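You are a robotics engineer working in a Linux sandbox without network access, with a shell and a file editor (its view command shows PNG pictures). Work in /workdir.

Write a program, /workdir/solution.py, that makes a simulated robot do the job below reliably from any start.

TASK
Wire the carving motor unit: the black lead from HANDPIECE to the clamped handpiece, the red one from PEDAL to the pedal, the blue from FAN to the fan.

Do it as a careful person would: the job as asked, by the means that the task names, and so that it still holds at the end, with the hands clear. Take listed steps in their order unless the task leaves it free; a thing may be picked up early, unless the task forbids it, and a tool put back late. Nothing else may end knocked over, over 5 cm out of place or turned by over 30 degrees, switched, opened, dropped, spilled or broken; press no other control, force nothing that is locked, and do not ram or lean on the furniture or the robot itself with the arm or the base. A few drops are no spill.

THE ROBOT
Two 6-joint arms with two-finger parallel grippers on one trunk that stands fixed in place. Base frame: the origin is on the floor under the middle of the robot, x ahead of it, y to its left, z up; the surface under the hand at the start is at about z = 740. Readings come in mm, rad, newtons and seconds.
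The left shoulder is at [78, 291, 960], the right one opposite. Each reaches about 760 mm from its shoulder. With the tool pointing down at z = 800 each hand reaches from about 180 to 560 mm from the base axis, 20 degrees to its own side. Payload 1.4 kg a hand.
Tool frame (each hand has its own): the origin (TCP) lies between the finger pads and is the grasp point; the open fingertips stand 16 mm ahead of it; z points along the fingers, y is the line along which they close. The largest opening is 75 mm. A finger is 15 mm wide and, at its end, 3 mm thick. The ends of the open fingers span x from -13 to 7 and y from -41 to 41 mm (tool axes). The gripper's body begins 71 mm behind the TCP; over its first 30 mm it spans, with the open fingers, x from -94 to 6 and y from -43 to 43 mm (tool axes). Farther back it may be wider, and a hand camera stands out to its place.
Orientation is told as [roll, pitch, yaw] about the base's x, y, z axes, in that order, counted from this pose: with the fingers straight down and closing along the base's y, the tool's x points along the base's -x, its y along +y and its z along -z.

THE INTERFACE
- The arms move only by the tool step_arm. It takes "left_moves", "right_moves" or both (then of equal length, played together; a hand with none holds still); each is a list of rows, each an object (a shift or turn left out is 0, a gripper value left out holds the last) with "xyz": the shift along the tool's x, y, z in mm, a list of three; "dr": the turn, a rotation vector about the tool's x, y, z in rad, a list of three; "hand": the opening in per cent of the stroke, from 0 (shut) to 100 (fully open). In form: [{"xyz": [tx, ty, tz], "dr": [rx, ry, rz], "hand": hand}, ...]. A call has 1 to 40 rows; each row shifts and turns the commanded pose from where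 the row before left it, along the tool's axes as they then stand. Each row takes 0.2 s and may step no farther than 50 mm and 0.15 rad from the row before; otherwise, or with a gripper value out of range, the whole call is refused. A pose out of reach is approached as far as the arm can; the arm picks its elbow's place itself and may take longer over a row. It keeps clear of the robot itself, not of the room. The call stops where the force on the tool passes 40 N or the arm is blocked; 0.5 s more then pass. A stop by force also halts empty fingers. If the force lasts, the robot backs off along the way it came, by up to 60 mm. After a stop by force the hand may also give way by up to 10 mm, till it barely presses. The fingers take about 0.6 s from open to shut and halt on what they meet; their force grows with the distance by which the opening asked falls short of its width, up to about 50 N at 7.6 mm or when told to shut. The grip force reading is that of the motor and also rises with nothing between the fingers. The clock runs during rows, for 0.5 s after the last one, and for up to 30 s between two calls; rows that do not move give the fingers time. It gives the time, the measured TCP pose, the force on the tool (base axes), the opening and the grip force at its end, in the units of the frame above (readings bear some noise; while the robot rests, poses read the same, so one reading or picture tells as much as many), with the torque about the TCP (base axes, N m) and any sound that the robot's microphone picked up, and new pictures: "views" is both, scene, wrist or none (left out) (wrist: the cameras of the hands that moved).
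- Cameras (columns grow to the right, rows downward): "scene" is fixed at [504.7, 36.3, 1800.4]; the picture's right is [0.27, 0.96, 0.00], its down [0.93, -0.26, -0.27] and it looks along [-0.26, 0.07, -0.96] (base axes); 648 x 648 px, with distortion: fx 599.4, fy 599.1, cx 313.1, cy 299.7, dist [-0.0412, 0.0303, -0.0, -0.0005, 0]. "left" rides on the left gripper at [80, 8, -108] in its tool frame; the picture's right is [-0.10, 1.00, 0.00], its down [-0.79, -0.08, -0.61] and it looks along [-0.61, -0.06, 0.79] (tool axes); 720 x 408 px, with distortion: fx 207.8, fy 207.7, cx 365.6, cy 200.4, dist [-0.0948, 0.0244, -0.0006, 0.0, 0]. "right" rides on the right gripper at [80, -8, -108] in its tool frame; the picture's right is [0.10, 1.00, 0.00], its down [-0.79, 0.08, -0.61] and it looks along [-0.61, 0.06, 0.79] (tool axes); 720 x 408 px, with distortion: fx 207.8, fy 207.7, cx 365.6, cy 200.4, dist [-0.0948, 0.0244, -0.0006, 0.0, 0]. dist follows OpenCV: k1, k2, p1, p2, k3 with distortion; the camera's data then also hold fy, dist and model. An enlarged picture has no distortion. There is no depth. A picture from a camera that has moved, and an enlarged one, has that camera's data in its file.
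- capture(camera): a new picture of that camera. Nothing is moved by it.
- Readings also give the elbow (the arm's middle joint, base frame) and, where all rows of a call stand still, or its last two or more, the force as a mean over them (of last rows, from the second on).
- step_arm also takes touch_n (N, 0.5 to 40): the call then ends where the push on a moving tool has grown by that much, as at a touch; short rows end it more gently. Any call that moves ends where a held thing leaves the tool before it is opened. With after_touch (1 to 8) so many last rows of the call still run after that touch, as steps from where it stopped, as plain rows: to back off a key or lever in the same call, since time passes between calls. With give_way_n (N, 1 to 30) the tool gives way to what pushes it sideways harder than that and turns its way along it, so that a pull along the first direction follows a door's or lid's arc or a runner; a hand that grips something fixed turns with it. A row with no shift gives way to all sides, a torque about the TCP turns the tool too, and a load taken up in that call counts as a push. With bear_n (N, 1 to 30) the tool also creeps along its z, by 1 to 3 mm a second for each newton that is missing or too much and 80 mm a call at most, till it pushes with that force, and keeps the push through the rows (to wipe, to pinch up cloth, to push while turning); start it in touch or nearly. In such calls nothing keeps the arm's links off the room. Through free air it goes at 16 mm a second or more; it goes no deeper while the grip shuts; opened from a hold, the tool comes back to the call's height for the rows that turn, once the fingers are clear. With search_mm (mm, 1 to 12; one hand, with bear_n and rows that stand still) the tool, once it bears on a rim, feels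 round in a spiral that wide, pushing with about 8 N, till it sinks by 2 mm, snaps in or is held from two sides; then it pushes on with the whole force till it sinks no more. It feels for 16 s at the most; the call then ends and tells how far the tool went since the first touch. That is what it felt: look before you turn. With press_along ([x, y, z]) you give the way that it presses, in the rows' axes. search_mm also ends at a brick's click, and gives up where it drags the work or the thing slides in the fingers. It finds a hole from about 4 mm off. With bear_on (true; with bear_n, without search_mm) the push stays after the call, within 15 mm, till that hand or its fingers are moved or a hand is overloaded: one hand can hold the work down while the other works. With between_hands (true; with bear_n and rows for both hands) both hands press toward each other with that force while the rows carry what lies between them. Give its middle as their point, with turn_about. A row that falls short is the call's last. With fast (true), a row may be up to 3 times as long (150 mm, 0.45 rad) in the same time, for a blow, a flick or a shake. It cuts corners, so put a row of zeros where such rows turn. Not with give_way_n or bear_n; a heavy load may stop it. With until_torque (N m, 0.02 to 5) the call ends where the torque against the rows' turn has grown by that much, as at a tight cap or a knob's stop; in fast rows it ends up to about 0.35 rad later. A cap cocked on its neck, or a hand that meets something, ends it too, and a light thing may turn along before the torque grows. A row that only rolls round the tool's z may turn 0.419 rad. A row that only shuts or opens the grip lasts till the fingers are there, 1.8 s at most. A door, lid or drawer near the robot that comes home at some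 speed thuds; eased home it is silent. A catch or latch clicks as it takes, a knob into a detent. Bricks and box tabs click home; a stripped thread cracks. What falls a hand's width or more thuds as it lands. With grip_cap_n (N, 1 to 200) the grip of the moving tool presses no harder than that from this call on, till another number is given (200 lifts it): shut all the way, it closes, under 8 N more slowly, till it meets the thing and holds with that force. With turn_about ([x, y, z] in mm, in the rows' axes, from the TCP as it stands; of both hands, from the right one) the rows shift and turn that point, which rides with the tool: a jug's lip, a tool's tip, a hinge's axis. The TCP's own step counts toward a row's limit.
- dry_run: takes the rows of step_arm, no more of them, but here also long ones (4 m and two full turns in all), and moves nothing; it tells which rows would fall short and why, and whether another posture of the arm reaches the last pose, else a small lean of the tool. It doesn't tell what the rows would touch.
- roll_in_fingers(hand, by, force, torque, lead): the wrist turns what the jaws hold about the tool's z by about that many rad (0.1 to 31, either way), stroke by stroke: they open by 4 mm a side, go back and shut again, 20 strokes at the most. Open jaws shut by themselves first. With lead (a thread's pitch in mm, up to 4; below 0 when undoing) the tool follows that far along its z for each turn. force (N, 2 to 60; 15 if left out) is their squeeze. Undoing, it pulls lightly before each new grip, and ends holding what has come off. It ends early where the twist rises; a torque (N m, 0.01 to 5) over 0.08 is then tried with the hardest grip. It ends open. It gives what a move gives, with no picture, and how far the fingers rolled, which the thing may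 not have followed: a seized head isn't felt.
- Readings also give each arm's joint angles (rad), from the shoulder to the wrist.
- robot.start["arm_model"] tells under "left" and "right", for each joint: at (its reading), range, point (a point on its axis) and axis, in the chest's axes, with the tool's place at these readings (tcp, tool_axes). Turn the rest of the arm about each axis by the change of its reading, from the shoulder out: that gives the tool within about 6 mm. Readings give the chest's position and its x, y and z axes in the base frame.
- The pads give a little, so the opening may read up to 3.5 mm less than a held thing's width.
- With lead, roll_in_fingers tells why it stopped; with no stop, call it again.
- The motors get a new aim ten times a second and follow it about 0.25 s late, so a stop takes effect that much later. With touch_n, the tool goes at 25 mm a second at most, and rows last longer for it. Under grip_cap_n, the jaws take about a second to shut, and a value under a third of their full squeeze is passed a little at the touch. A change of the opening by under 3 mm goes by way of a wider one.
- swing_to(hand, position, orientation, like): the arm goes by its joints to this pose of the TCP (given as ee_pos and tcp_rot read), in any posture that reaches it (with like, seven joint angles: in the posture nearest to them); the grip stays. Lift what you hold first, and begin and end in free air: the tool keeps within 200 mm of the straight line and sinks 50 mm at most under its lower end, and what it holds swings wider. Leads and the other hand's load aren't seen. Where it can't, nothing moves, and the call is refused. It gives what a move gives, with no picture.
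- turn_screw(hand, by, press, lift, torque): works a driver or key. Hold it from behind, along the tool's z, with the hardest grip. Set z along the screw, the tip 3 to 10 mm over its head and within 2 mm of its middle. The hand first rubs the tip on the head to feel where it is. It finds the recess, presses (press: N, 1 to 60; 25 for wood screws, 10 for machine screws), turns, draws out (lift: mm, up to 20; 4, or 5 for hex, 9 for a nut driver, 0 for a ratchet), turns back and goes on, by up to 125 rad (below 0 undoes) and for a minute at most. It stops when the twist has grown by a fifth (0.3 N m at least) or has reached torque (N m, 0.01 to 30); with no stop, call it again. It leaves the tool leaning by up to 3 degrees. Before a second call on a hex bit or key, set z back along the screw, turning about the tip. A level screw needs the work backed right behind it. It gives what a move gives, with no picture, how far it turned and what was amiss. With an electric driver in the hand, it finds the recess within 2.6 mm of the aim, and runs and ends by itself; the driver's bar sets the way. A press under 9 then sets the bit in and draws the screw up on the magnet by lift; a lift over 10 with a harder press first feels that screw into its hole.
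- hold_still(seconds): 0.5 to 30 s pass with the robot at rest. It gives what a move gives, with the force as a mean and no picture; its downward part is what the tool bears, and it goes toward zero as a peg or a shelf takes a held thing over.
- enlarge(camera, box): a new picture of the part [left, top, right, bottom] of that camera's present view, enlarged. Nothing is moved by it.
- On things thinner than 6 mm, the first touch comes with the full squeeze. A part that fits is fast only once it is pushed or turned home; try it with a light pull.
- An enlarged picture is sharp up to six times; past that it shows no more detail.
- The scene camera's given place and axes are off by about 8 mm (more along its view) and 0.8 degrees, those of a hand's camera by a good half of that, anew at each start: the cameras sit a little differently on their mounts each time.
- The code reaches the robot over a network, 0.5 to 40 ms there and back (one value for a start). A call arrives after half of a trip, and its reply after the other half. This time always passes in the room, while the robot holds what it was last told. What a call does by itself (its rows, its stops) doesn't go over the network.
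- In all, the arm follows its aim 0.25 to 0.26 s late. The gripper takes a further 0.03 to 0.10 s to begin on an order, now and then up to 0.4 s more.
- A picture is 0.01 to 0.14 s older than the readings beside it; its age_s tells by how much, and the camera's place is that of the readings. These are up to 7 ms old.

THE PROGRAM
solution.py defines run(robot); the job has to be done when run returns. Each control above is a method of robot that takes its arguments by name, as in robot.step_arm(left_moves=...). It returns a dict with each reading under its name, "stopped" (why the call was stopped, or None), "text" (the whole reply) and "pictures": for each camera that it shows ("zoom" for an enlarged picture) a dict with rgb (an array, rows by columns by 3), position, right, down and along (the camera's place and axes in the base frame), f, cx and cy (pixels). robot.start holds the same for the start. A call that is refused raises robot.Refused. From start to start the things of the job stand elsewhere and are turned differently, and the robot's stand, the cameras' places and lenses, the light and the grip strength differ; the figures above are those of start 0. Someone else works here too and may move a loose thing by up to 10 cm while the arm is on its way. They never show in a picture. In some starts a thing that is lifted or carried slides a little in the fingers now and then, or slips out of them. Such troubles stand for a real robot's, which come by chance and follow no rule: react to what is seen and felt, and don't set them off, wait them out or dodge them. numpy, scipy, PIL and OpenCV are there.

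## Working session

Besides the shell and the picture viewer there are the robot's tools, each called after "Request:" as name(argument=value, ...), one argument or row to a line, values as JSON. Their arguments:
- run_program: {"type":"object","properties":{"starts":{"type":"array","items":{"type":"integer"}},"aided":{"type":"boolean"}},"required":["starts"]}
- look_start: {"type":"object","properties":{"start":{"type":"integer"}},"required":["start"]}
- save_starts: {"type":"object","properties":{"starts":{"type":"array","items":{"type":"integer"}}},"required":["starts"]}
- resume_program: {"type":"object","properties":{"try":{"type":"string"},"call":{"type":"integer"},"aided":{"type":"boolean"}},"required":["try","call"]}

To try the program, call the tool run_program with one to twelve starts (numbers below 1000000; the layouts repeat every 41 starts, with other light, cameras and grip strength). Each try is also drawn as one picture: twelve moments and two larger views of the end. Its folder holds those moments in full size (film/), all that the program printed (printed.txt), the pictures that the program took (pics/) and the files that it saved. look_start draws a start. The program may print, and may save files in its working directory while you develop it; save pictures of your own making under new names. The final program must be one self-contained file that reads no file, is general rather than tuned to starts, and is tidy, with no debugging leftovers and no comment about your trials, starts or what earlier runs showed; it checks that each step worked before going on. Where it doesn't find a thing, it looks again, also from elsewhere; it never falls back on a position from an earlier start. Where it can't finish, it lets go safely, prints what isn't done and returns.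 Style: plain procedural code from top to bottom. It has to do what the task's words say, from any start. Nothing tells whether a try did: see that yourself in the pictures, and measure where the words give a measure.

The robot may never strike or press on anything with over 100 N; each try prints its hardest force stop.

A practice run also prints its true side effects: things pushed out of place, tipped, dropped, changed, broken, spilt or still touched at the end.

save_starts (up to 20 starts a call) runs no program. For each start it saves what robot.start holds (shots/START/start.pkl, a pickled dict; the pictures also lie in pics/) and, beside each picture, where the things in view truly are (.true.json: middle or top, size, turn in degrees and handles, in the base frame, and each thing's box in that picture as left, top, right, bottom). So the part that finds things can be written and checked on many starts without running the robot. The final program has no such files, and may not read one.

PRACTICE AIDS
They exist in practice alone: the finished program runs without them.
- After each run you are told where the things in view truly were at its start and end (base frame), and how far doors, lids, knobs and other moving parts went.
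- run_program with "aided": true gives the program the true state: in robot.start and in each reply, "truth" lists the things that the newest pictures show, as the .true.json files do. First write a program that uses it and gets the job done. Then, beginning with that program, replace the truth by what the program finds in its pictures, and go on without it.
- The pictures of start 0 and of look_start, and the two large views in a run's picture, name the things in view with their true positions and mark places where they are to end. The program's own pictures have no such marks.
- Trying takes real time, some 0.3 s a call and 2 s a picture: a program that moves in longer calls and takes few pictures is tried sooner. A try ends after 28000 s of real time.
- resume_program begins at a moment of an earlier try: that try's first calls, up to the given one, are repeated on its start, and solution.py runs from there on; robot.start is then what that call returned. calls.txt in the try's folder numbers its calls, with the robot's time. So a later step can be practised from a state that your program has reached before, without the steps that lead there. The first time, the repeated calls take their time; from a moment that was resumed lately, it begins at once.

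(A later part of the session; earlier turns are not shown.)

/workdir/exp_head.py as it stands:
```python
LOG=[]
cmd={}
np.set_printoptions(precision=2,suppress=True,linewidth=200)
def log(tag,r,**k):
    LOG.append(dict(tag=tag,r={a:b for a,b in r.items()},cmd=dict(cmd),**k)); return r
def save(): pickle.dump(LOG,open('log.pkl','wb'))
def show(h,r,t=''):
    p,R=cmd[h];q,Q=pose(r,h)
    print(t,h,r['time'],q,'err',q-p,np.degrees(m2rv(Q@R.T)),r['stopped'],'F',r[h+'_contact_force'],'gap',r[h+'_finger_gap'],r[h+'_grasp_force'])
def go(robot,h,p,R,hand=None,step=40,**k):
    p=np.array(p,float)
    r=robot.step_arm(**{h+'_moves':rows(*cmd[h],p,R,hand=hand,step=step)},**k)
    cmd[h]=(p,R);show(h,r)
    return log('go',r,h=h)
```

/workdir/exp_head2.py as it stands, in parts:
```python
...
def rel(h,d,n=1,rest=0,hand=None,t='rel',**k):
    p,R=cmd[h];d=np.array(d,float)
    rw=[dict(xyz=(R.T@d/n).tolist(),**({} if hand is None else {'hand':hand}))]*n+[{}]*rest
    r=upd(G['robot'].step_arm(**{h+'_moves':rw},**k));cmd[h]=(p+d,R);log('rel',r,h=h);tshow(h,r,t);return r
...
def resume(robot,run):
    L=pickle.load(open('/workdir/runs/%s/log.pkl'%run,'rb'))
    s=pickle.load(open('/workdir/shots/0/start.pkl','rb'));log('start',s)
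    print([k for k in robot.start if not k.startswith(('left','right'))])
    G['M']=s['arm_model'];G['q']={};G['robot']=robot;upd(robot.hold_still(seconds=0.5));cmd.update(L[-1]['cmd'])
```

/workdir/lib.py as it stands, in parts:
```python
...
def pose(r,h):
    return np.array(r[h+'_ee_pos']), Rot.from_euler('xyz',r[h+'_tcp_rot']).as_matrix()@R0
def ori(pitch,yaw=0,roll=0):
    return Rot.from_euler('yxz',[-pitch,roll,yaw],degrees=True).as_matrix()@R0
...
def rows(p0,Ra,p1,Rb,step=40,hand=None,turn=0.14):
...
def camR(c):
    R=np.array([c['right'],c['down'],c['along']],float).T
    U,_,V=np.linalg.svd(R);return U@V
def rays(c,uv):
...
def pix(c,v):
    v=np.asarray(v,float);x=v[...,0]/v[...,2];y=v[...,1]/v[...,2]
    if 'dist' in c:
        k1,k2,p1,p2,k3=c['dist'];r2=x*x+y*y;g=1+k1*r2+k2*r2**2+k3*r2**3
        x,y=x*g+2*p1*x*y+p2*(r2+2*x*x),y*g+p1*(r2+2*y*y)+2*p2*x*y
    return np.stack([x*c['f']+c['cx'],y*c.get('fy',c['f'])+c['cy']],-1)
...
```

```bash
cd /workdir; cat > t9.py <<'EOF'
from lib import *
import json
np.set_printoptions(precision=1,suppress=True)
s=pickle.load(open('shots/1/start.pkl','rb'));p,T=pose(s,'right')
c=json.load(open('runs/002_start1/pics/001_zoom.json'))
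def on(c,uv,p,T,axis,val):
    o=T.T@(np.array(c['position'])-p);d=T.T@camR(c)@rays(c,uv)[0];return o+d*(val-o[axis])/d[axis]
tip=on(c,(137,512),p,T,1,-40);print(tip)
for n,uv,y in[('tip front',(185,512),-40),('edge',(270,430),-45),('edge',(350,358),-52),('edge',(440,302),-60),('corner low',(549,268),-64),('corner top',(549,228),-66),('rear top',(140,235),-66),('plate front',(505,165),-45),('motor box',(500,90),-20),('motor box top',(502,0),-20),('cyl',(193,80),0),('cyl',(413,80),0)]:
    print(n,on(c,uv,p,T,1,y)-tip*[1,0,1]+[7,0,16])
L=pickle.load(open('runs/008_start0/log.pkl','rb'))
e=[e for e in L if e['tag']=='wide'][-1];c=e['r']['pictures']['left'];p,T=pose(e['read'],'left')
im=cv2.resize(c['rgb'][160:408,240:520],None,fx=4,fy=4,interpolation=cv2.INTER_CUBIC);im=(255*(im/255.)**.55).astype(np.uint8)
for z in range(16,-90,-10):
    for y in range(-50,51,10):
        uv=(pix(c,camR(c).T@(p+T@[7,y,z]-c['position']-T@[.8,-1.8,-.9]))-[240,160]+.5)*4
        cv2.circle(im,tuple(uv.astype(int)),2,(0,255,0) if y else (255,255,0),-1)
cv2.imwrite('tmp/a.png',im[...,::-1])
s=pickle.load(open('shots/8/start.pkl','rb'));p,T=pose(s,'right');c=s['pictures']['scene']
print(on(c,(290,240),p,T,1,-40),[on(c,uv,p,T,1,-8) for uv in[(125,36),(148,9),(170,30),(148,57)]])
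s=pickle.load(open('shots/0/start.pkl','rb'));c=s['pictures']['scene']
print('slab',[on(c,uv,np.zeros(3),np.eye(3),2,893) for uv in[(482,207),(5,330),(213,163)]],'table',[on(c,uv,np.zeros(3),np.eye(3),2,740) for uv in[(57,386),(526,262),(607,491),(97,643)]])
EOF
python3 t9.py
```

```text
[  7.2 -40.    4.9]
tip front [ -5.9 -40.   16.7]
edge [-26.9 -45.   -7.5]
edge [-45.4 -52.  -28.8]
edge [-65.6 -60.  -45.4]
corner low [-91.5 -64.  -54.4]
corner top [-89.9 -66.  -65.1]
rear top [ 10.9 -66.  -67. ]
plate front [-84.  -45.  -75.2]
motor box [-88.7 -20.  -87.8]
motor box top [ -87.3  -20.  -110.4]
cyl [-12.3   0.  -87.7]
cyl [-71.    0.  -86.2]
[ 17.7 -40.   19.1] [array([ 118.6,   -8. , -113.2]), array([ 103.2,   -8. , -129.7]), array([  89.9,   -8. , -116.7]), array([104.8,  -8. , -99.9])]
slab [array([178.3, 415.5, 893. ]), array([ 177.5, -373.3,  893. ]), array([-18.1,   5. , 893. ])] table [array([ 249.2, -365.6,  740. ]), array([251.3, 521.5, 740. ]), array([675.7, 508.8, 740. ]), array([ 674.9, -368.7,  740. ])]
```

View /workdir/tmp/a.png

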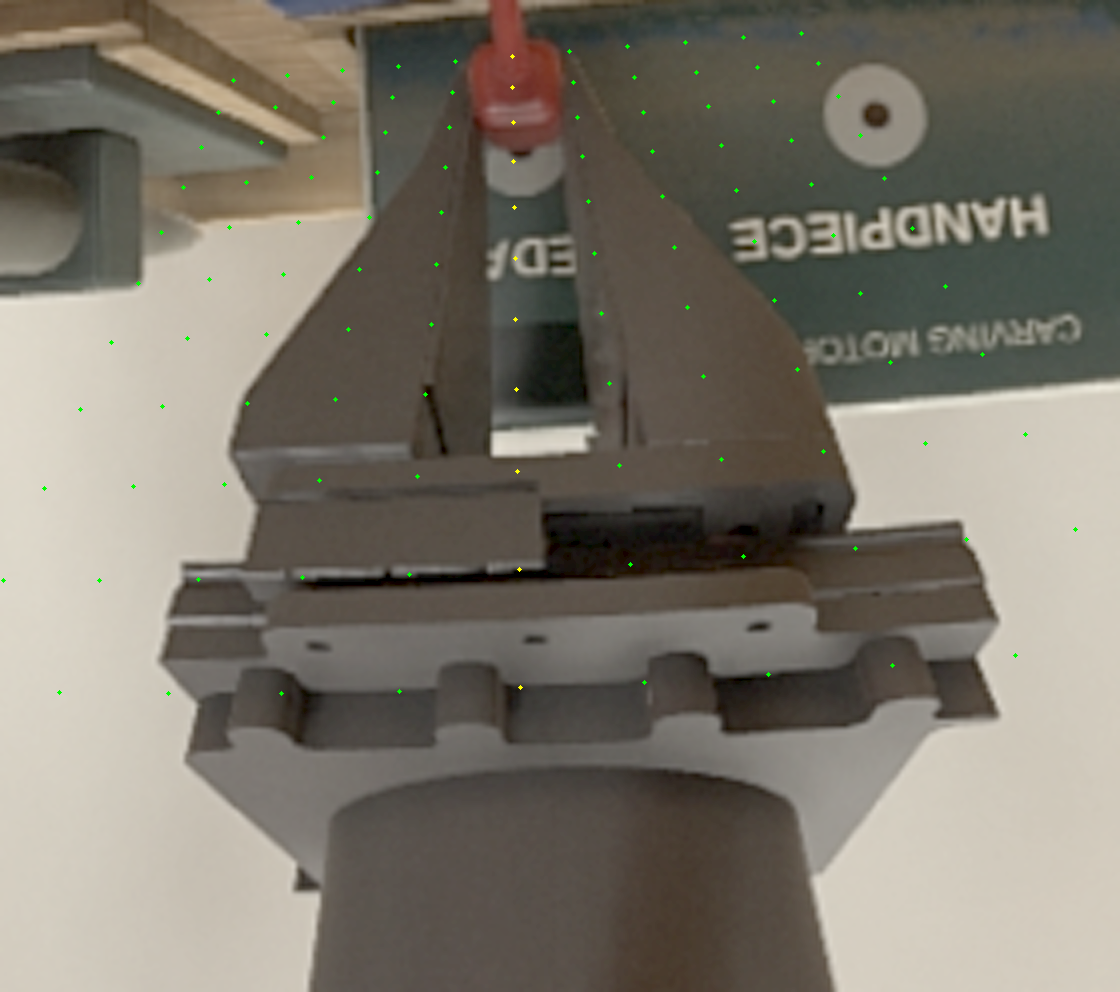

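```bash
cd /workdir; sed -n '1,8p' runs/009_start0/calls.txt | head -3; grep -n "70.9" runs/009_start0/calls.txt | head -2; cat > exp.py <<'EOF'
def run(robot):
    resume(robot,'009_start0');h='left'
    cmd[h]=pose(robot.start,h)
    for k in range(14):
        r=rel(h,[-4,0,0],rest=1)
    for z in (790,810,830,850,870,890,910,930):
        p,R=cmd['right'];P=np.array([380,-200,z]);rw=rows(p,R,P,ori(45),step=500,turn=.5)
        n=len(rw);rw+=[{'xyz':(ori(45).T@[-8,0,0]).tolist()}]*25
        print(z,n,robot.dry_run(right_moves=rw)['text'][:200])
EOF
cat lib.py exp_head.py exp_head2.py exp.py > solution.py
```

```text
1 3.4 s step_arm
2 6.7 s step_arm
3 8.4 s step_arm
52:52 70.9 s step_arm
```

Request:
resume_program(
  try="009_start0",
  call=52,
  aided=true,
)

```text
start 0: the program ran to its end; ended at 85 s after 23 calls; force stops 0; side effects: mm red lead a is still touched; picture: runs/010_start0/film.png
truly, at the start (base frame, mm): red lead middle [308.0, -14.0, 743.0]; red plug middle [330.0, 215.0, 747.0], turned -1.0 degrees; red plug middle [287.0, -243.0, 747.0], turned 16.0 degrees; blue lead middle [368.0, 225.0, 743.0]; blue plug middle [312.0, 448.0, 747.0], turned 104.0 degrees; blue plug middle [425.0, 2.0, 748.0], turned -75.0 degrees; black lead middle [406.0, -18.0, 743.0]; black plug middle [420.0, 211.0, 747.0], turned 97.0 degrees; black plug middle [395.0, -248.0, 747.0], turned 79.0 degrees; carving motor unit middle [521.0, 110.0, 800.0], turned -90.0 degrees; clamped handpiece middle [504.0, -100.0, 772.0], turned -90.0 degrees; dust fan middle [529.0, 370.0, 837.0], turned -90.0 degrees; speed pedal middle [516.0, -240.0, 765.0], turned -90.0 degrees
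truly, at the end (base frame, mm): red lead middle [256.0, -69.0, 742.0]; red plug middle [391.0, 38.0, 771.0], turned 157.0 degrees; blue lead middle [368.0, 225.0, 743.0]; blue plug middle [312.0, 448.0, 747.0], turned 104.0 degrees; blue plug middle [425.0, 2.0, 748.0], turned -75.0 degrees; black lead middle [406.0, -18.0, 743.0]; black plug middle [420.0, 211.0, 747.0], turned 97.0 degrees; black plug middle [395.0, -248.0, 747.0], turned 76.0 degrees; carving motor unit middle [522.0, 110.0, 800.0], turned -90.0 degrees; clamped handpiece middle [505.0, -100.0, 772.0], turned -90.0 degrees; speed pedal middle [516.0, -240.0, 765.0], turned -90.0 degrees; dust fan middle [529.0, 370.0, 837.0], turned -90.0 degrees
'pictures', 'arm_model']
rel left 72.9 [432.7  32.7 791.6] [-42.6   0.6  -2.4] None F [0.7, -2.2, 0.5] gap 14.1 50.1 []
rel left 73.8 [431.2  31.2 791.5] [-42.8   0.4  -2.5] None F [1.6, -2.2, 0.2] gap 14.1 50.4 []
rel left 74.8 [430.7  31.  791.5] [-43.4  -0.2  -2.4] None F [4.8, -3.0, -1.2] gap 14.1 50.3 []
rel left 75.7 [430.3  30.6 791.2] [-44.2  -0.4  -1.9] None F [5.7, -3.4, -2.5] gap 14.1 50.0 []
rel left 76.7 [429.9  30.2 791. ] [-44.9  -1.1  -1.6] None F [8.3, -3.1, -5.4] gap 14.1 50.1 []
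rel left 77.6 [429.5  29.9 790.9] [-45.2  -1.4  -1.1] None F [10.0, -4.4, -6.4] gap 14.1 49.8 []
rel left 78.5 [428.2  29.9 790.8] [-45.6  -1.8  -1.1] None F [11.4, -3.9, -7.7] gap 14.1 50.1 []
rel left 79.5 [405.6  33.5 785.5] [-43.    0.8  -2.3] None F [3.3, -1.1, -2.6] gap 14.1 50.3 ['heard: pop']
rel left 80.4 [401.   35.  783.6] [-42.4   1.1  -2.3] None F [3.3, -2.8, -2.9] gap 14.1 50.7 []
rel left 81.3 [397.   36.7 783. ] [-42.1   1.2  -2.3] None F [3.3, -2.2, -2.6] gap 14.1 50.0 []
rel left 82.3 [392.8  34.9 783.5] [-42.    1.   -2.5] None F [3.3, -2.1, -2.9] gap 14.1 49.7 []
rel left 83.2 [388.2  35.8 782.1] [-41.9   1.1  -2.6] None F [3.7, -2.9, -2.9] gap 14.1 49.6 []
rel left 84.2 [384.5  34.2 782.2] [-41.9   1.1  -2.5] None F [3.2, -2.5, -3.5] gap 14.1 50.4 []
rel left 85.1 [378.9  35.8 782.2] [-41.8   1.2  -2.5] None F [3.2, -2.5, -2.3] gap 14.1 50.3 []
790 4 right hand would fall short: row 12, 13, 14, 15, 16, 17, 18, 19, 20, 21, 22, 23, 24, 25, 26, 27, 28, 29 (row 12: the arm would meet the robot's body; short by 6.0 mm and 0.0 rad; no clear posture reac
810 4 right hand would fall short: row 12, 13, 14, 15, 16, 17, 18, 19, 20, 21, 22, 23, 24, 25, 26, 27, 28, 29 (row 12: the arm would meet the robot's body; short by 6.0 mm and 0.0 rad; no clear posture reac
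830 4 right hand would fall short: row 12, 13, 14, 15, 16, 17, 18, 19, 20, 21, 22, 23, 24, 25, 26, 27, 28, 29 (row 12: the arm would meet the robot's body; short by 6.0 mm and 0.0 rad; no clear posture reac
850 4 right hand would fall short: row 20, 21, 22, 23, 24, 25, 26, 27, 28, 29 (row 20: the arm would meet the robot's body; short by 7.0 mm and 0.0 rad; no clear posture reaches the last pose from here; it 
870 4 right hand would fall short: row 22, 23, 24, 25, 26, 27, 28, 29 (row 22: the arm would meet the robot's body; short by 8.0 mm and 0.0 rad; no clear posture reaches the last pose from here; it does wit
890 4 every row is in reach
910 4 every row is in reach
930 4 every row is in reach
```

```bash
cd /workdir; d=$(ls -d runs/* | tail -1); head -12 $d/printed.txt
```

```text
['stopped', 'text', 'time', 'the left tool went since the first touch', 'chest position', 'chest axes', 'heard', 'stopped in row 10 (left hand)', 'truth', 'pictures', 'arm_model']
rel left 72.9 [432.7  32.7 791.6] [-42.6   0.6  -2.4] None F [0.7, -2.2, 0.5] gap 14.1 50.1 []
rel left 73.8 [431.2  31.2 791.5] [-42.8   0.4  -2.5] None F [1.6, -2.2, 0.2] gap 14.1 50.4 []
rel left 74.8 [430.7  31.  791.5] [-43.4  -0.2  -2.4] None F [4.8, -3.0, -1.2] gap 14.1 50.3 []
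rel left 75.7 [430.3  30.6 791.2] [-44.2  -0.4  -1.9] None F [5.7, -3.4, -2.5] gap 14.1 50.0 []
rel left 76.7 [429.9  30.2 791. ] [-44.9  -1.1  -1.6] None F [8.3, -3.1, -5.4] gap 14.1 50.1 []
rel left 77.6 [429.5  29.9 790.9] [-45.2  -1.4  -1.1] None F [10.0, -4.4, -6.4] gap 14.1 49.8 []
rel left 78.5 [428.2  29.9 790.8] [-45.6  -1.8  -1.1] None F [11.4, -3.9, -7.7] gap 14.1 50.1 []
rel left 79.5 [405.6  33.5 785.5] [-43.    0.8  -2.3] None F [3.3, -1.1, -2.6] gap 14.1 50.3 ['heard: pop']
rel left 80.4 [401.   35.  783.6] [-42.4   1.1  -2.3] None F [3.3, -2.8, -2.9] gap 14.1 50.7 []
rel left 81.3 [397.   36.7 783. ] [-42.1   1.2  -2.3] None F [3.3, -2.2, -2.6] gap 14.1 50.0 []
rel left 82.3 [392.8  34.9 783.5] [-42.    1.   -2.5] None F [3.3, -2.1, -2.9] gap 14.1 49.7 []
```

```bash
cd /workdir; df -h . | tail -1; mkdir -p src; cat > src/a_base.py <<'EOF'
"""Wire the carving motor unit: black to the handpiece, red to the pedal, blue to the fan.

The arms first calibrate themselves on the room's straight edges, their own fingertips and the
sockets.  Then, plug by plug: map the bench, grip a plug with the hand leaning back (after laying
it elsewhere if need be), aim it by the hand camera and press it in until it snaps.
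Lengths are in mm.  The bench frame has x toward the devices and z up.
"""
import itertools

import cv2
import numpy as np
from scipy import ndimage
from scipy.optimize import least_squares
from scipy.spatial.transform import Rotation

SIDE = {"left": 1, "right": -1}
X, Y, Z = np.eye(3)
BENCH = 740.0

# The job, and the measures of its things.
LEADS = {"black": ("HANDPIECE", "handpiece"), "red": ("PEDAL", "pedal"), "blue": ("FAN", "fan")}
SOCKET_HEIGHT = {"HANDPIECE": 40.0, "PEDAL": 40.0, "FAN": 40.0, "handpiece": 45.0, "pedal": 24.0, "fan": 32.0}
PLUG_HALF = np.array([15.0, 7.5, 7.5])
PIN = 10.0

# The robot.
JOINTS = [0, 1, 3, 4, 5, 6]
FINGERS_DOWN = np.diag([-1.0, 1.0, -1.0])
STROKE = 75.0
TIP_X, TIP_Z = 7.0, 16.0
SHOULDER_SLAB = ([-200, -420, 600], [163, 420, 850])
FRICTION_LAG = np.array([0.008, 0.015, 0.014, 0.013, 0.011, 0.011])
# Expected size of an arm's errors: joint zeros, camera place, camera turn, base turn, base place.
ERROR_SPREAD = np.r_[np.radians([1.5, 1.5, 1.5, 4, 4, 4]), [3] * 3, np.radians([0.4] * 3 + [1] * 3), [5] * 3]

state = {}


# ---------------------------------------------------------------- kinematics

def turn(vector):
    return Rotation.from_rotvec(vector).as_matrix()


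def turn_vector(matrix):
    return Rotation.from_matrix(matrix).as_rotvec()


def unit(vector):
    return vector / np.linalg.norm(vector, axis=-1, keepdims=True)


def heading(yaw):
    return np.array([np.cos(np.radians(yaw)), np.sin(np.radians(yaw)), 0.0])


def attitude(lean, yaw=0.0, roll=0.0):
    """Tool axes with the fingers raised by lean toward the heading yaw, rolled about it (degrees)."""
    return Rotation.from_euler("yxz", [-lean, roll, yaw], degrees=True).as_matrix() @ FINGERS_DOWN


def chain(hand, angles, errors=None):
    """TCP, tool axes, joint points and joint axes for rows of joint readings."""
    model = state["model"][hand]
    errors = state["errors"][hand] if errors is None else errors
    angles = np.atleast_2d(angles) + errors[:6] - model["at"]
    base = turn(errors[12:15])
    axes = np.tile(base, (len(angles), 1, 1))
    shift = np.tile(model["point"][0] - base @ model["point"][0] + errors[15:18], (len(angles), 1))
    points, directions = [], []
    for point, direction, angle in zip(model["point"], model["axis"], angles.T[:, :, None, None]):
        points.append(axes @ point + shift)
        directions.append(axes @ direction)
        cross = np.cross(np.eye(3), direction)
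        axes = axes @ (np.eye(3) + np.sin(angle) * cross + (1 - np.cos(angle)) * (cross @ cross))
        shift = points[-1] - axes @ point
    return axes @ model["tcp"] + shift, axes @ model["tool"], np.stack(points, 1), np.stack(directions, 1)


def jacobian(tcp, points, directions):
    return np.concatenate([np.cross(directions, tcp[:, None] - points), directions], 2).transpose(0, 2, 1)


def postures(hand, places, attitudes):
    """Joint readings nearest to the given tool poses, and whether each pose is reached."""
    model = state["model"][hand]
    places, attitudes = np.reshape(places, (-1, 3)), np.reshape(attitudes, (-1, 3, 3))
    low, high = (model["range"] + [0.06, -0.06]).T
    away = places - model["point"][0]
    angles = np.tile([0.0, 0.4, 2.0, 0.5, 1.57, 0.0], (len(places), 1))
    angles[:, 0] = np.arctan2(away[:, 1], away[:, 0]) * model["axis"][0][2]
    weight = np.r_[[0.01] * 3, [1.0] * 3]
    free = np.ones_like(angles)
    for _ in range(30):
        tcp, axes, points, directions = chain(hand, angles)
        miss = np.c_[places - tcp, turn_vector(attitudes @ axes.transpose(0, 2, 1))] * weight
        if np.abs(miss).max() < 1e-4:
            break
        slope = jacobian(tcp, points, directions) * weight[:, None]
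        pull = np.einsum("nij,ni->nj", slope, miss)
        free = ~((angles <= low) & (pull < 0) | (angles >= high) & (pull > 0))
        slope = slope * free[:, None]
        step = np.linalg.solve(slope.transpose(0, 2, 1) @ slope + 0.003 * np.eye(6), (pull * free)[..., None])[..., 0]
        angles = np.clip(angles + step / np.maximum(1, np.abs(step).max(1, keepdims=True) / 0.4), low, high)
    return angles, np.abs(miss).max(1) < 0.005


def tool_pose(hand):
    tcp, axes, _, _ = chain(hand, state["angles"][hand])
    return tcp[0], axes[0]


def read_pose(hand):
    reply = state["reply"]
    return np.array(reply[hand + "_ee_pos"]), Rotation.from_euler("xyz", reply[hand + "_tcp_rot"]).as_matrix() @ FINGERS_DOWN


def mount(hand, errors=None):
    """Place and axes of the hand's camera in the tool frame."""
    errors = state["errors"][hand] if errors is None else errors
    place, axes = state["mount"][hand]
    return place + errors[6:9], turn(errors[9:12]) @ axes


def camera_poses(hand, angles, errors=None):
    tcp, axes, _, _ = chain(hand, angles, errors)
    place, camera = mount(hand, errors)
    return tcp + axes @ place, axes @ camera


def tip_depth(axes, gap):
    """How far the lowest corner of the fingertips lies under the TCP."""
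    return np.abs(axes[..., 2, :]) @ [TIP_X, gap / 2 + 2, TIP_Z]


# ---------------------------------------------------------------- clearance

def hand_spheres(gap):
    """Spheres (x, y, z, radius in the tool frame) that outline the fingers, gripper and camera."""
    spheres = []
    for side in (1, -1):
        rear = [(7, 3, 16), (7, 9, -8), (7, 22, -45), (7, 23, -62)]
        front = [(-7, 3, 16), (-27, 6, -8), (-45, 10, -29), (-66, 12, -45), (-92, 12, -55)]
        for edge in (rear, front, [(-7, 3, 16), (-15, 9, -8), (-45, 22, -60)]):
            for a, b in zip(edge, edge[1:]):
                spheres += [(x, side * (gap / 2 + y), z, 0) for x, y, z in np.linspace(a, b, 4)]
        spheres += [(x, side * 37, -77, 7) for x in np.linspace(2, -84, 6)]
    spheres += [(-42, 0, z, 33) for z in (-110, -135, -165)] + [(-74, 0, -100, 20), (-74, 0, -125, 20)]
    spheres += [(x, 0, -118, 12) for x in (10, 35, 60)] + [(93, y, -118, 16) for y in (-8, 8)]
    return np.array(spheres, float)


def clearance(hand, angles, gap, boxes):
    """For each posture, the least distance from the hand and wrist to the boxes (low, high)."""
    tcp, axes, points, directions = chain(hand, angles)
    spheres = hand_spheres(gap)
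    wrist = tcp + axes @ [-43.0, 0.0, -166.0]
    outward = directions[:, 4] * SIDE[hand]
    arm = [wrist + outward * 45, wrist + outward * 62, points[:, 3], points[:, 3] * 0.75 + points[:, 2] * 0.25]
    centres = np.concatenate([tcp[:, None] + spheres[:, :3] @ axes.transpose(0, 2, 1), np.stack(arm, 1)], 1)
    radii = np.r_[spheres[:, 3], 36, 34, 48, 42]
    least = np.full(len(tcp), 1000.0)
    for low, high in boxes:
        beyond = np.maximum(low - centres, centres - high)
        distance = np.linalg.norm(np.maximum(beyond, 0), axis=2) + np.minimum(beyond.max(2), 0)
        least = np.minimum(least, (distance - radii).min(1))
    return least


def device_boxes():
    """The devices with their trays, placed by their sockets."""
    sockets = state["sockets"]
    if len(sockets) < 6:
        return []
    middle = np.mean([sockets[pair[0]] for pair in LEADS.values()], axis=0)
    shapes = [(middle, 0, 125, -115, 115, 120), (middle, 35, 90, -80, -20, 136), (middle, -11, 125, -127, 127, 8),
              (sockets["fan"], -2, 110, -40, 110, 194), (sockets["fan"], -11, 110, -52, 122, 8),
              (sockets["pedal"], 0, 135, -45, 45, 50), (sockets["pedal"], -11, 135, -57, 57, 8),
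              (sockets["handpiece"], 45, 160, -20, 20, 66), (sockets["handpiece"], 18, 160, -50, 50, 12)]
    boxes = [([at[0] + near, at[1] + right, BENCH - 20], [at[0] + far, at[1] + left, BENCH + top])
             for at, near, far, right, left, top in shapes]
    return boxes + [(sockets["handpiece"] - [0, 14, 14], sockets["handpiece"] + [150, 14, 14])]


def obstacles():
    plugs = [(state["sockets"][name] - [42, 9, 9], state["sockets"][name] + [0, 9, 9]) for name in state["plugged"]]
    return [SHOULDER_SLAB] + device_boxes() + plugs


# ---------------------------------------------------------------- motion

def note(reply):
    state["reply"] = reply
    state["sounds"] += str(reply.get("heard", ""))
    for hand in SIDE:
        state["angles"][hand] = np.array(reply[hand + "_joint angles"])[JOINTS]
    return reply


def finger_gap(hand):
    return state["reply"][hand + "_finger_gap"]


def step(hand, rows, **options):
    """One call of step_arm.  False if it ended early or fell short."""
    reply = note(state["robot"].step_arm(**{hand + "_moves": rows}, **options))
    if reply["stopped"] or "out of reach" in reply["text"]:
        state["aim"][hand] = read_pose(hand)
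        state["command"][hand] = state["angles"][hand]
        state["aim_known"][hand] = "now the measured one" in reply["text"]
        return False
    return True


def command(hand, path, gap=None, rest=2, **options):
    """Command the joint postures of the path, one row each, then let the arm settle."""
    rows = []
    place, axes = state["aim"][hand]
    for goal, goal_axes in zip(*chain(hand, path, np.zeros(18))[:2]):
        spin = turn_vector(axes.T @ goal_axes)
        parts = int(max(np.linalg.norm(goal - place) / 49, np.linalg.norm(spin) / 0.148)) + 1
        for _ in range(parts):
            rows.append({"xyz": (axes.T @ (goal - place) / parts).tolist(), "dr": (spin / parts).tolist()})
            axes = axes @ turn(spin / parts)
        place = goal
    if gap is not None:
        rows[0]["hand"] = 100 * gap / STROKE
    rows += [{}] * rest
    state["aim"][hand] = place, axes
    state["command"][hand] = path[-1]
    return all(step(hand, rows[first:first + 40], **options) for first in range(0, len(rows), 40))


def follow(hand, path, **options):
    """Go through the postures, commanding each joint ahead by the lag that its friction causes."""
    lag = state["lag"][hand]
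    drift, led = np.zeros(6), []
    for before, angles in zip(np.vstack([state["angles"][hand], path]), path):
        drift = np.clip(drift + (angles - before) / 0.005, -1, 1)
        led.append(angles + drift * np.where(drift > 0, lag[0], lag[1]))
    travelled = np.abs(path[-1] - state["angles"][hand])
    arrived = command(hand, np.array(led), **options)
    if arrived and tool_pose(hand)[0][2] > BENCH + 25:
        seen = np.clip((led[-1] - state["angles"][hand]) * drift, 0, 0.05)
        for way, moved in enumerate((drift == 1, drift == -1)):
            lag[way] += 0.25 * (seen - lag[way]) * (moved & (travelled > 0.03))
    return arrived


def line_path(hand, poses, pace):
    """Postures along straight lines through the poses, about pace apart and easing at the end."""
    places = np.array([tool_pose(hand)[0]] + [place for place, _ in poses])
    attitudes = np.array([tool_pose(hand)[1]] + [axes for _, axes in poses])
    spins = turn_vector(attitudes[1:] @ attitudes[:-1].transpose(0, 2, 1))
    lengths = np.maximum(np.linalg.norm(np.diff(places, axis=0), axis=1) / pace, np.linalg.norm(spins, axis=1) / 0.125)
    marks = np.r_[0, np.cumsum(lengths + 1e-6)]
    left = np.r_[np.arange(0.75, marks[-1], 1.0)[::-1], min(0.2, marks[-1] / 2), 0]
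    along = np.interp(marks[-1] - left, marks, np.arange(len(marks)))
    leg = np.minimum(along.astype(int), len(spins) - 1)
    share = (along - leg)[:, None]
    return postures(hand, places[leg] * (1 - share) + places[leg + 1] * share, turn(spins[leg] * share) @ attitudes[leg])[0]


def move(hand, place, axes, pace=20, **options):
    return follow(hand, line_path(hand, [(place, axes)], pace), **options)


def travel(hand, place, axes, floor=BENCH + 90, pace=40, gap=None):
    """Go to a pose by the lowest clear way that crosses the bench no lower than floor."""
    start, start_axes = tool_pose(hand)
    if np.linalg.norm(place - start) < 8 and np.linalg.norm(turn_vector(axes @ start_axes.T)) < 0.05 and gap is None:
        return True
    width = max(finger_gap(hand), gap or 0)
    best = None
    for rise, back in itertools.product((0, 30, 70, 120), (0, 40, -40, 90)):
        over = [np.r_[end[:2], max(end[2], floor + rise)] for end in (start, place)]
        poses = [(over[0], start_axes), (over[0] - back * X, start_axes), (over[1] - back * X, axes), (over[1], axes)]
        path = line_path(hand, poses + [(place, axes)], pace)
        room = clearance(hand, np.vstack([state["angles"][hand], (path[1:] + path[:-1]) / 2, path]), width, obstacles())
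        spare = room.min() - min(15, room[0] - 1, room[-1] - 1)
        if best is None or spare > best[0]:
            best = spare, path
        if spare >= 0:
            break
    arrived = follow(hand, best[1], gap=gap)
    if not state["aim_known"][hand] and clearance(hand, state["angles"][hand], width, obstacles())[0] > 25:
        renew_aim(hand)
    return arrived


def renew_aim(hand):
    """Make the commanded pose known again by swinging to where the hand is."""
    reply, pose = state["reply"], read_pose(hand)
    try:
        note(state["robot"].swing_to(hand=hand, position=reply[hand + "_ee_pos"], orientation=reply[hand + "_tcp_rot"]))
    except state["robot"].Refused:
        return
    state["aim"][hand], state["aim_known"][hand] = pose, True


def set_gap(hand, gap):
    step(hand, [{"hand": 100 * gap / STROKE}, {}, {}])
    return finger_gap(hand)


def park(hand):
    travel(hand, np.array([265.0, SIDE[hand] * 420, BENCH + 235]), attitude(5))


# ---------------------------------------------------------------- pictures

def to_pixels(picture, points):
    """Pixels of points given in the camera's axes."""
    depth = np.maximum(points[..., 2], 1e-3)
    x, y = points[..., 0] / depth, points[..., 1] / depth
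    k1, k2, p1, p2, k3 = picture.get("dist", np.zeros(5))
    r2 = x * x + y * y
    gain = 1 + r2 * (k1 + r2 * (k2 + r2 * k3))
    x, y = x * gain + 2 * p1 * x * y + p2 * (r2 + 2 * x * x), y * gain + p1 * (r2 + 2 * y * y) + 2 * p2 * x * y
    return np.stack([x * picture["f"] + picture["cx"], y * picture.get("fy", picture["f"]) + picture["cy"]], -1)


def to_rays(picture, pixels):
    matrix = np.array([[picture["f"], 0, picture["cx"]], [0, picture.get("fy", picture["f"]), picture["cy"]], [0, 0, 1]])
    flat = cv2.undistortPointsIter(np.array(pixels, float).reshape(-1, 1, 2), matrix, picture.get("dist"), None, None,
                                   (cv2.TERM_CRITERIA_COUNT, 40, 0))[:, 0]
    return unit(np.c_[flat, np.ones(len(flat))])


def shoot(hand, points=None):
    """A picture from the hand's camera: the whole view, or enlarged on the given points."""
    if points is None:
        picture = state["robot"].capture(camera=hand)["pictures"][hand]
    else:
        lens = state["lens"][hand]
        size = np.array(lens["rgb"].shape[1::-1])
        place, axes = camera_poses(hand, state["angles"][hand])
        pixels = np.clip(to_pixels(lens, (np.asarray(points) - place[0]) @ axes[0]), 0, size)
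        half = size * np.clip((np.ptp(pixels, axis=0) / size).max(), 1 / 6, 0.7) / 2
        middle = np.clip((pixels.min(0) + pixels.max(0)) / 2, half, size - half)
        box = [int(edge) for edge in np.r_[middle - half, middle + half]]
        picture = state["robot"].enlarge(camera=hand, box=box)["pictures"]["zoom"]
    return dict(picture, hand=hand, angles=state["angles"][hand])


def corners(middle, half):
    return middle + np.array(list(itertools.product((-1, 1), repeat=3))) * half


def viewpoint(picture):
    place, axes = camera_poses(picture["hand"], picture["angles"])
    return place[0], axes[0]


def grid(origin, down, rows, across, columns):
    return origin + np.asarray(rows)[:, None, None] * down + np.asarray(columns)[None, :, None] * across


def sample(picture, points, camera=None):
    """The picture's colours at a grid of points, and which of the points it shows."""
    place, axes = camera or viewpoint(picture)
    pixels = np.clip(to_pixels(picture, (points - place) @ axes), -9, 9999).astype(np.float32)
    shown = ((pixels > 0) & (pixels < np.array(picture["rgb"].shape[1::-1]) - 1)).all(-1)
    colours = cv2.remap(picture["rgb"], pixels, None, cv2.INTER_LINEAR, borderMode=cv2.BORDER_REPLICATE)
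    return colours.astype(np.float32), shown


EOF
cat > src/b_calib.py <<'EOF'
# ---------------------------------------------------------------- calibration

def note_edges(hand):
    """Record the straight edges in view; most run along an axis of the bench frame."""
    picture = shoot(hand)
    grey = (255 * (cv2.cvtColor(picture["rgb"], cv2.COLOR_RGB2GRAY) / 255) ** 0.7).astype(np.uint8)
    segments = cv2.createLineSegmentDetector().detect(grey)[0]
    if segments is None:
        return
    starts, ends = segments[:, 0, :2], segments[:, 0, 2:]
    lengths = np.linalg.norm(ends - starts, axis=1)
    middles = (starts + ends) / 2 - [picture["cx"], picture["cy"]]
    on_gripper = (middles[:, 1] > -35) & (np.abs(middles[:, 0]) < 150)
    keep = ~on_gripper & (lengths > 14)
    if keep.any():
        normals = unit(np.cross(to_rays(picture, starts[keep]), to_rays(picture, ends[keep])))
        state["edges"][hand].append((picture["angles"], normals, np.hypot(0.006, 0.35 / lengths[keep])))


def note_fingertips(hand):
    """Record where the camera sees its own open fingertips, dark against the wall."""
    half = finger_gap(hand) / 2 + 1.3
    tcp, axes = tool_pose(hand)
    picture = shoot(hand, tcp + corners([TIP_X, 0, TIP_Z], [0, half + 20, 25]) @ axes.T)
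    camera = mount(hand)
    for side in (1, -1):
        tip = np.array([TIP_X, side * half, TIP_Z])
        points = grid(tip, camera[1][:, 1], np.arange(-15, 15, 0.2), Y, np.arange(-15, 15, 0.2))
        grey = cv2.GaussianBlur(sample(picture, points, camera)[0].mean(2), (0, 0), 1)
        labels, _ = ndimage.label(grey < (np.percentile(grey[-5:], 5) + np.median(grey)) / 2)
        finger = (labels == labels[-1, grey[-1].argmin()]) & (labels > 0)
        rows, columns = np.nonzero(finger)
        if len(rows) and rows.min() > 0 and finger[rows.min():rows.min() + 6].sum(1).max() < 30:
            seen = points[rows.min(), int(round(columns[rows < rows.min() + 6].mean()))]
            state["tips"][hand].append((tip, unit(seen - camera[0]) @ camera[1]))


def misfit(hand, errors, sockets, edges):
    """How badly the arm's errors and the socket places explain what this hand saw and touched."""
    parts = [errors / ERROR_SPREAD]
    angles, index, normals, directions, weights = edges
    _, axes = camera_poses(hand, angles, errors)
    parts.append(np.einsum("ni,nij,nj->n", directions, axes[index], normals) * weights)
    place, camera = mount(hand, errors)
    parts += [(unit(tip - place) - camera @ ray) / 0.002 for tip, ray in state["tips"][hand]]
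    if state["sightings"][hand]:
        names, angles, rays = zip(*state["sightings"][hand])
        places, axes = camera_poses(hand, np.array(angles), errors)
        away = np.array([sockets[name] for name in names]) - places
        reach = np.linalg.norm(away, axis=1, keepdims=True)
        parts.append(((away - reach * np.einsum("nij,nj->ni", axes, rays)) / (0.3 + 0.003 * reach)).ravel())
    for angles, gap in state["touches"][hand]:
        tcp, axes, _, _ = chain(hand, angles, errors)
        parts.append(tcp[:, 2] - tip_depth(axes, gap) - BENCH)
    return np.concatenate(parts)


def matched_edges(hand, slack):
    """Give each recorded edge the bench axis it best runs along, and a weight."""
    angles, normals, spreads = zip(*state["edges"][hand])
    index = np.repeat(np.arange(len(angles)), [len(part) for part in normals])
    normals, spread = np.vstack(normals), np.hypot(np.concatenate(spreads), slack)
    off = np.abs(np.einsum("nij,nj->ni", camera_poses(hand, np.array(angles))[1][index], normals))
    weights = 0.5 / spread / (1 + (off.min(1) / spread / 1.5) ** 2)
    return np.array(angles), index, normals, np.eye(3)[off.argmin(1)], weights


def calibrate(slacks=(0,)):
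    """Fit both arms' errors and the socket places to all that was recorded."""
    names = list(state["sockets"])
    heights = [BENCH + SOCKET_HEIGHT[name] for name in names]

    def unpack(values):
        return dict(zip(SIDE, values[:36].reshape(2, 18) * ERROR_SPREAD)), dict(zip(names, values[36:].reshape(-1, 3)))

    def residuals(values, edges):
        errors, sockets = unpack(values)
        return np.concatenate([misfit(hand, errors[hand], sockets, edges[hand]) for hand in SIDE]
                              + [(values[38::3] - heights) / 0.3])

    for slack in slacks:
        values = np.concatenate([state["errors"][hand] / ERROR_SPREAD for hand in SIDE] + list(state["sockets"].values()))
        edges = {hand: matched_edges(hand, slack) for hand in SIDE}
        fit = least_squares(residuals, values, args=(edges,), loss="soft_l1", f_scale=2, max_nfev=6)
        state["errors"], state["sockets"] = unpack(fit.x)


EOF
cat > src/y_setup.py <<'EOF'
def prepare(robot):
    start = robot.start
    state.clear()
    state.update(robot=robot, angles={}, sounds="", sockets={}, plugged=set())
    note(start)
    chest, chest_axes = np.array(start["chest position"]), np.array(start["chest axes"])
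    for hand in SIDE:
        given = {key: np.array(value, float) for key, value in start["arm_model"][hand].items()}
        model = {"at": given["at"][JOINTS], "range": given["range"][JOINTS],
                 "point": chest + given["point"][JOINTS] @ chest_axes, "axis": unit(given["axis"][JOINTS] @ chest_axes),
                 "tcp": chest + given["tcp"] @ chest_axes, "tool": turn(turn_vector((given["tool_axes"] @ chest_axes).T))}
        lens = start["pictures"][hand]
        tcp, axes = read_pose(hand)
        camera = turn(turn_vector(axes.T @ np.array([lens["right"], lens["down"], lens["along"]]).T))
        own = dict(model=model, lens=lens, mount=((lens["position"] - tcp) @ axes, camera), errors=np.zeros(18),
                   aim=(tcp, axes), aim_known=True, command=state["angles"][hand], lag=np.tile(FRICTION_LAG, (2, 1)),
                   edges=[], tips=[], sightings=[], touches=[])
        for key, value in own.items():
            state.setdefault(key, {})[hand] = value


EOF
cat > src/dev.py <<'EOF'


# ================= development harness
import pickle as _pickle, time as _time, traceback as _tb, copy as _copy, sys as _sys
np.set_printoptions(precision=1, suppress=True, linewidth=200)
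_LOG = []
def _snap():
    return _copy.deepcopy({k: v for k, v in state.items() if k not in ('robot', 'lens', 'reply')})
class _Rec:
    def __init__(s, r): s.r = r; s.start = r.start; s.Refused = r.Refused; s.n = 0; s.truth = r.start.get('truth')
    def __getattr__(s, name):
        def f(**k):
            r = getattr(s.r, name)(**k); s.n += 1
            if r.get('pictures') and 'truth' in r: s.truth = r['truth']
            _LOG.append(dict(kind='call', n=s.n, name=name, args=k, reply={a: b for a, b in r.items() if a != 'pictures'}, command=_copy.deepcopy(state.get('command')), errors=_copy.deepcopy(state.get('errors')), stack=[x.name for x in _tb.extract_stack()[-8:-1]]))
            extra = [l for l in r['text'].split('\n') if not l.startswith(('time', 'left_', 'right_', 'chest', 'left joints', 'right joints'))]
            if extra and name not in ('enlarge', 'capture'): print('   #%d' % s.n, r.get('time'), [e[:170] for e in extra])
            return r
        return f
_shoot = shoot
def shoot(hand, points=None):
    p = _shoot(hand, points)
    d = dict(p); d['rgb'] = cv2.imencode('.png', p['rgb'])[1]
    _LOG.append(dict(kind='pic', n=state['robot'].n, by=_sys._getframe(1).f_code.co_name, pic=d, points=points, truth=state['robot'].truth, gap=finger_gap(hand), errors=_copy.deepcopy(state['errors']), sockets=_copy.deepcopy(state['sockets']), plugged=set(state['plugged'])))
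    return p
def _short(v):
    if isinstance(v, np.ndarray):
        if v.shape == (3, 3): return 'att' + str(Rotation.from_matrix(v @ FINGERS_DOWN).as_euler('yxz', degrees=True).round())
        return str(v) if v.size < 8 else 'arr'
    if isinstance(v, dict): return 'pic' if 'rgb' in v else '{' + ','.join('%s:%s' % (k, _short(x)) for k, x in v.items()) + '}'
    if isinstance(v, (list, tuple)): return '(' + ', '.join(_short(x) for x in v) + ')'
    if isinstance(v, (float, np.floating)): return '%.2f' % v
    return str(v)
def _trace(name):
    f = globals()[name]
    def g(*a, **k):
        r = f(*a, **k)
        print('#%d t=%.0f %s(%s) -> %s' % (state['robot'].n, state['reply']['time'], name, ', '.join(x for x in a if isinstance(x, str)), _short(r)[:700]))
        if name in _AFTER: _AFTER[name](r, *a, **k)
        return r
    globals()[name] = g
_AFTER = {}
exec(open('/workdir/src/devtrace.py').read())
_run = run
def run(robot):
    t = _time.time(); c = _time.process_time()
    try: _run(_Rec(robot))
    except Exception: print(_tb.format_exc())
    print('real %.0f s, cpu %.0f s, pics %d' % (_time.time() - t, _time.process_time() - c, sum(e['kind'] == 'pic' for e in _LOG)))
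    _pickle.dump(dict(start=robot.start, log=_LOG, state=_snap()), open('log.pkl', 'wb'))
EOF
echo "" > src/devtrace.py
cat > src/x_collect.py <<'EOF'
def run(robot):
    prepare(robot)
    unit_=[t for t in robot.start['truth'] if t['name']=='clamped handpiece'][0]['centre']
    x0,y0=unit_[0]+17,unit_[1]+210
    for hand in SIDE: park(hand)
    for hand,side in SIDE.items():
        travel(hand,np.array([330.,side*130,BENCH+240]),attitude(55),gap=STROKE); note_fingertips(hand)
        travel(hand,np.array([300.,side*80,BENCH+160]),attitude(35,-side*80),gap=20); note_edges(hand)
        for y in (30,190,350):
            travel(hand,np.array([310.,side*y,BENCH+160]),attitude(38)); note_edges(hand)
            shoot(hand,corners([480,side*y,BENCH+40],[100,150,30]))
        travel(hand,np.array([310.,side*380,BENCH+170]),attitude(22,side*65)); note_edges(hand)
        park(hand); note_edges(hand)
    calibrate((0.08,0.05,0.03,0.015,0.005,0))
    for hand,side in SIDE.items():
        print(hand,state['errors'][hand]/np.r_[[np.pi/180]*6,1,1,1,[np.pi/180]*6,1,1,1],len(state['tips'][hand]),state['lag'][hand]*1000)
        y=y0-30+side*205
        travel(hand,np.array([x0-155.,y,BENCH+225]),attitude(0,side*5)); note_edges(hand)
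        shoot(hand,corners([x0-170,y,BENCH],[110,260,0]))
        park(hand)
EOF
cat src/a_base.py src/b_calib.py src/y_setup.py src/x_collect.py src/dev.py > solution.py
cat > t10.py <<'EOF'
import pickle,types,time
exec(open('solution.py').read())
prepare(types.SimpleNamespace(start=pickle.load(open('shots/17/start.pkl','rb'))))
state['sockets']={k:np.array(v)-[50,0,0] for k,v in dict(pedal=(449,-240,763.),handpiece=(425,-100,785.),PEDAL=(458.5,32,780),HANDPIECE=(458.5,110,780),FAN=(458.5,188,780),fan=(474,335,772.)).items()}
for hand,side in SIDE.items():
  for p,a in [([330.,side*130,BENCH+240],attitude(55)),([300.,side*80,BENCH+160],attitude(35,-side*80))]+[([310.,side*y,BENCH+160],attitude(38)) for y in (30,190,300,350)]+[([310.,side*380,BENCH+170],attitude(22,side*65)),([265.0, SIDE[hand] * 420, BENCH + 235],attitude(5))]+[([x,side*y,BENCH+225],attitude(0,side*5)) for x in (316,466) for y in (20,390)]:
    q,ok=postures(hand,p,a);print(hand,p,np.array2string(q,precision=2),ok,clearance(hand,q,30,obstacles()))
EOF
python3 t10.py
```

```text
/dev/vda        252G  1.8G   80G   3% /
left [330.0, 130, 980.0] [[ 0.82 -0.34  2.33  0.38  2.21  0.55]] [ True] [106.7]
left [300.0, 80, 900.0] [[ 0.61 -0.02  2.22  0.48  1.15 -0.68]] [ True] [93.]
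left [310.0, 30, 900.0] [[0.98 0.16 2.03 0.53 2.11 0.86]] [ True] [69.7]
left [310.0, 190, 900.0] [[ 0.54 -0.32  2.5   0.37  1.89  0.44]] [ True] [69.7]
left [310.0, 300, 900.0] [[ 0.   -0.49  2.61  0.36  1.57  0.  ]] [ True] [69.7]
left [310.0, 350, 900.0] [[-0.27 -0.45  2.59  0.36  1.41 -0.21]] [ True] [69.7]
left [310.0, 380, 910.0] [[-0.25 -0.12  2.21  0.8   1.87  0.85]] [ True] [78.7]
left [265.0, 420, 975.0] [[-0.47 -0.06  1.89  1.23  1.53 -0.47]] [ True] [125.3]
left [316, 20, 965.0] [[0.74 0.54 1.19 1.41 1.57 0.83]] [ True] [122.4]
left [316, 390, 965.0] [[-0.3   0.16  1.71  1.27  1.57 -0.22]] [ True] [83.5]
left [466, 20, 965.0] [[0.55 0.94 0.51 1.48 1.56 0.65]] [False] [65.3]
left [466, 390, 965.0] [[-0.21  0.74  0.87  1.48  1.57 -0.12]] [False] [13.1]
right [330.0, -130, 980.0] [[ 0.82 -0.34  2.33  0.38  2.21  0.55]] [ True] [106.7]
right [300.0, -80, 900.0] [[ 0.61 -0.02  2.22  0.48  1.15 -0.68]] [ True] [101.4]
right [310.0, -30, 900.0] [[0.98 0.16 2.04 0.53 2.11 0.86]] [ True] [69.7]
right [310.0, -190, 900.0] [[ 0.54 -0.32  2.5   0.37  1.89  0.44]] [ True] [69.7]
right [310.0, -300, 900.0] [[-0.   -0.49  2.61  0.36  1.57 -0.  ]] [ True] [69.7]
right [310.0, -350, 900.0] [[-0.27 -0.45  2.59  0.36  1.41 -0.21]] [ True] [69.7]
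right [310.0, -380, 910.0] [[-0.25 -0.12  2.21  0.8   1.87  0.85]] [ True] [136.8]
right [265.0, -420, 975.0] [[-0.47 -0.06  1.89  1.23  1.53 -0.47]] [ True] [145.1]
right [316, -20, 965.0] [[0.74 0.54 1.2  1.41 1.57 0.83]] [ True] [122.4]
right [316, -390, 965.0] [[-0.3   0.16  1.71  1.27  1.57 -0.22]] [ True] [175.1]
right [466, -20, 965.0] [[0.55 0.94 0.51 1.48 1.56 0.65]] [False] [77.4]
right [466, -390, 965.0] [[-0.21  0.74  0.87  1.48  1.57 -0.12]] [False] [179.3]
```

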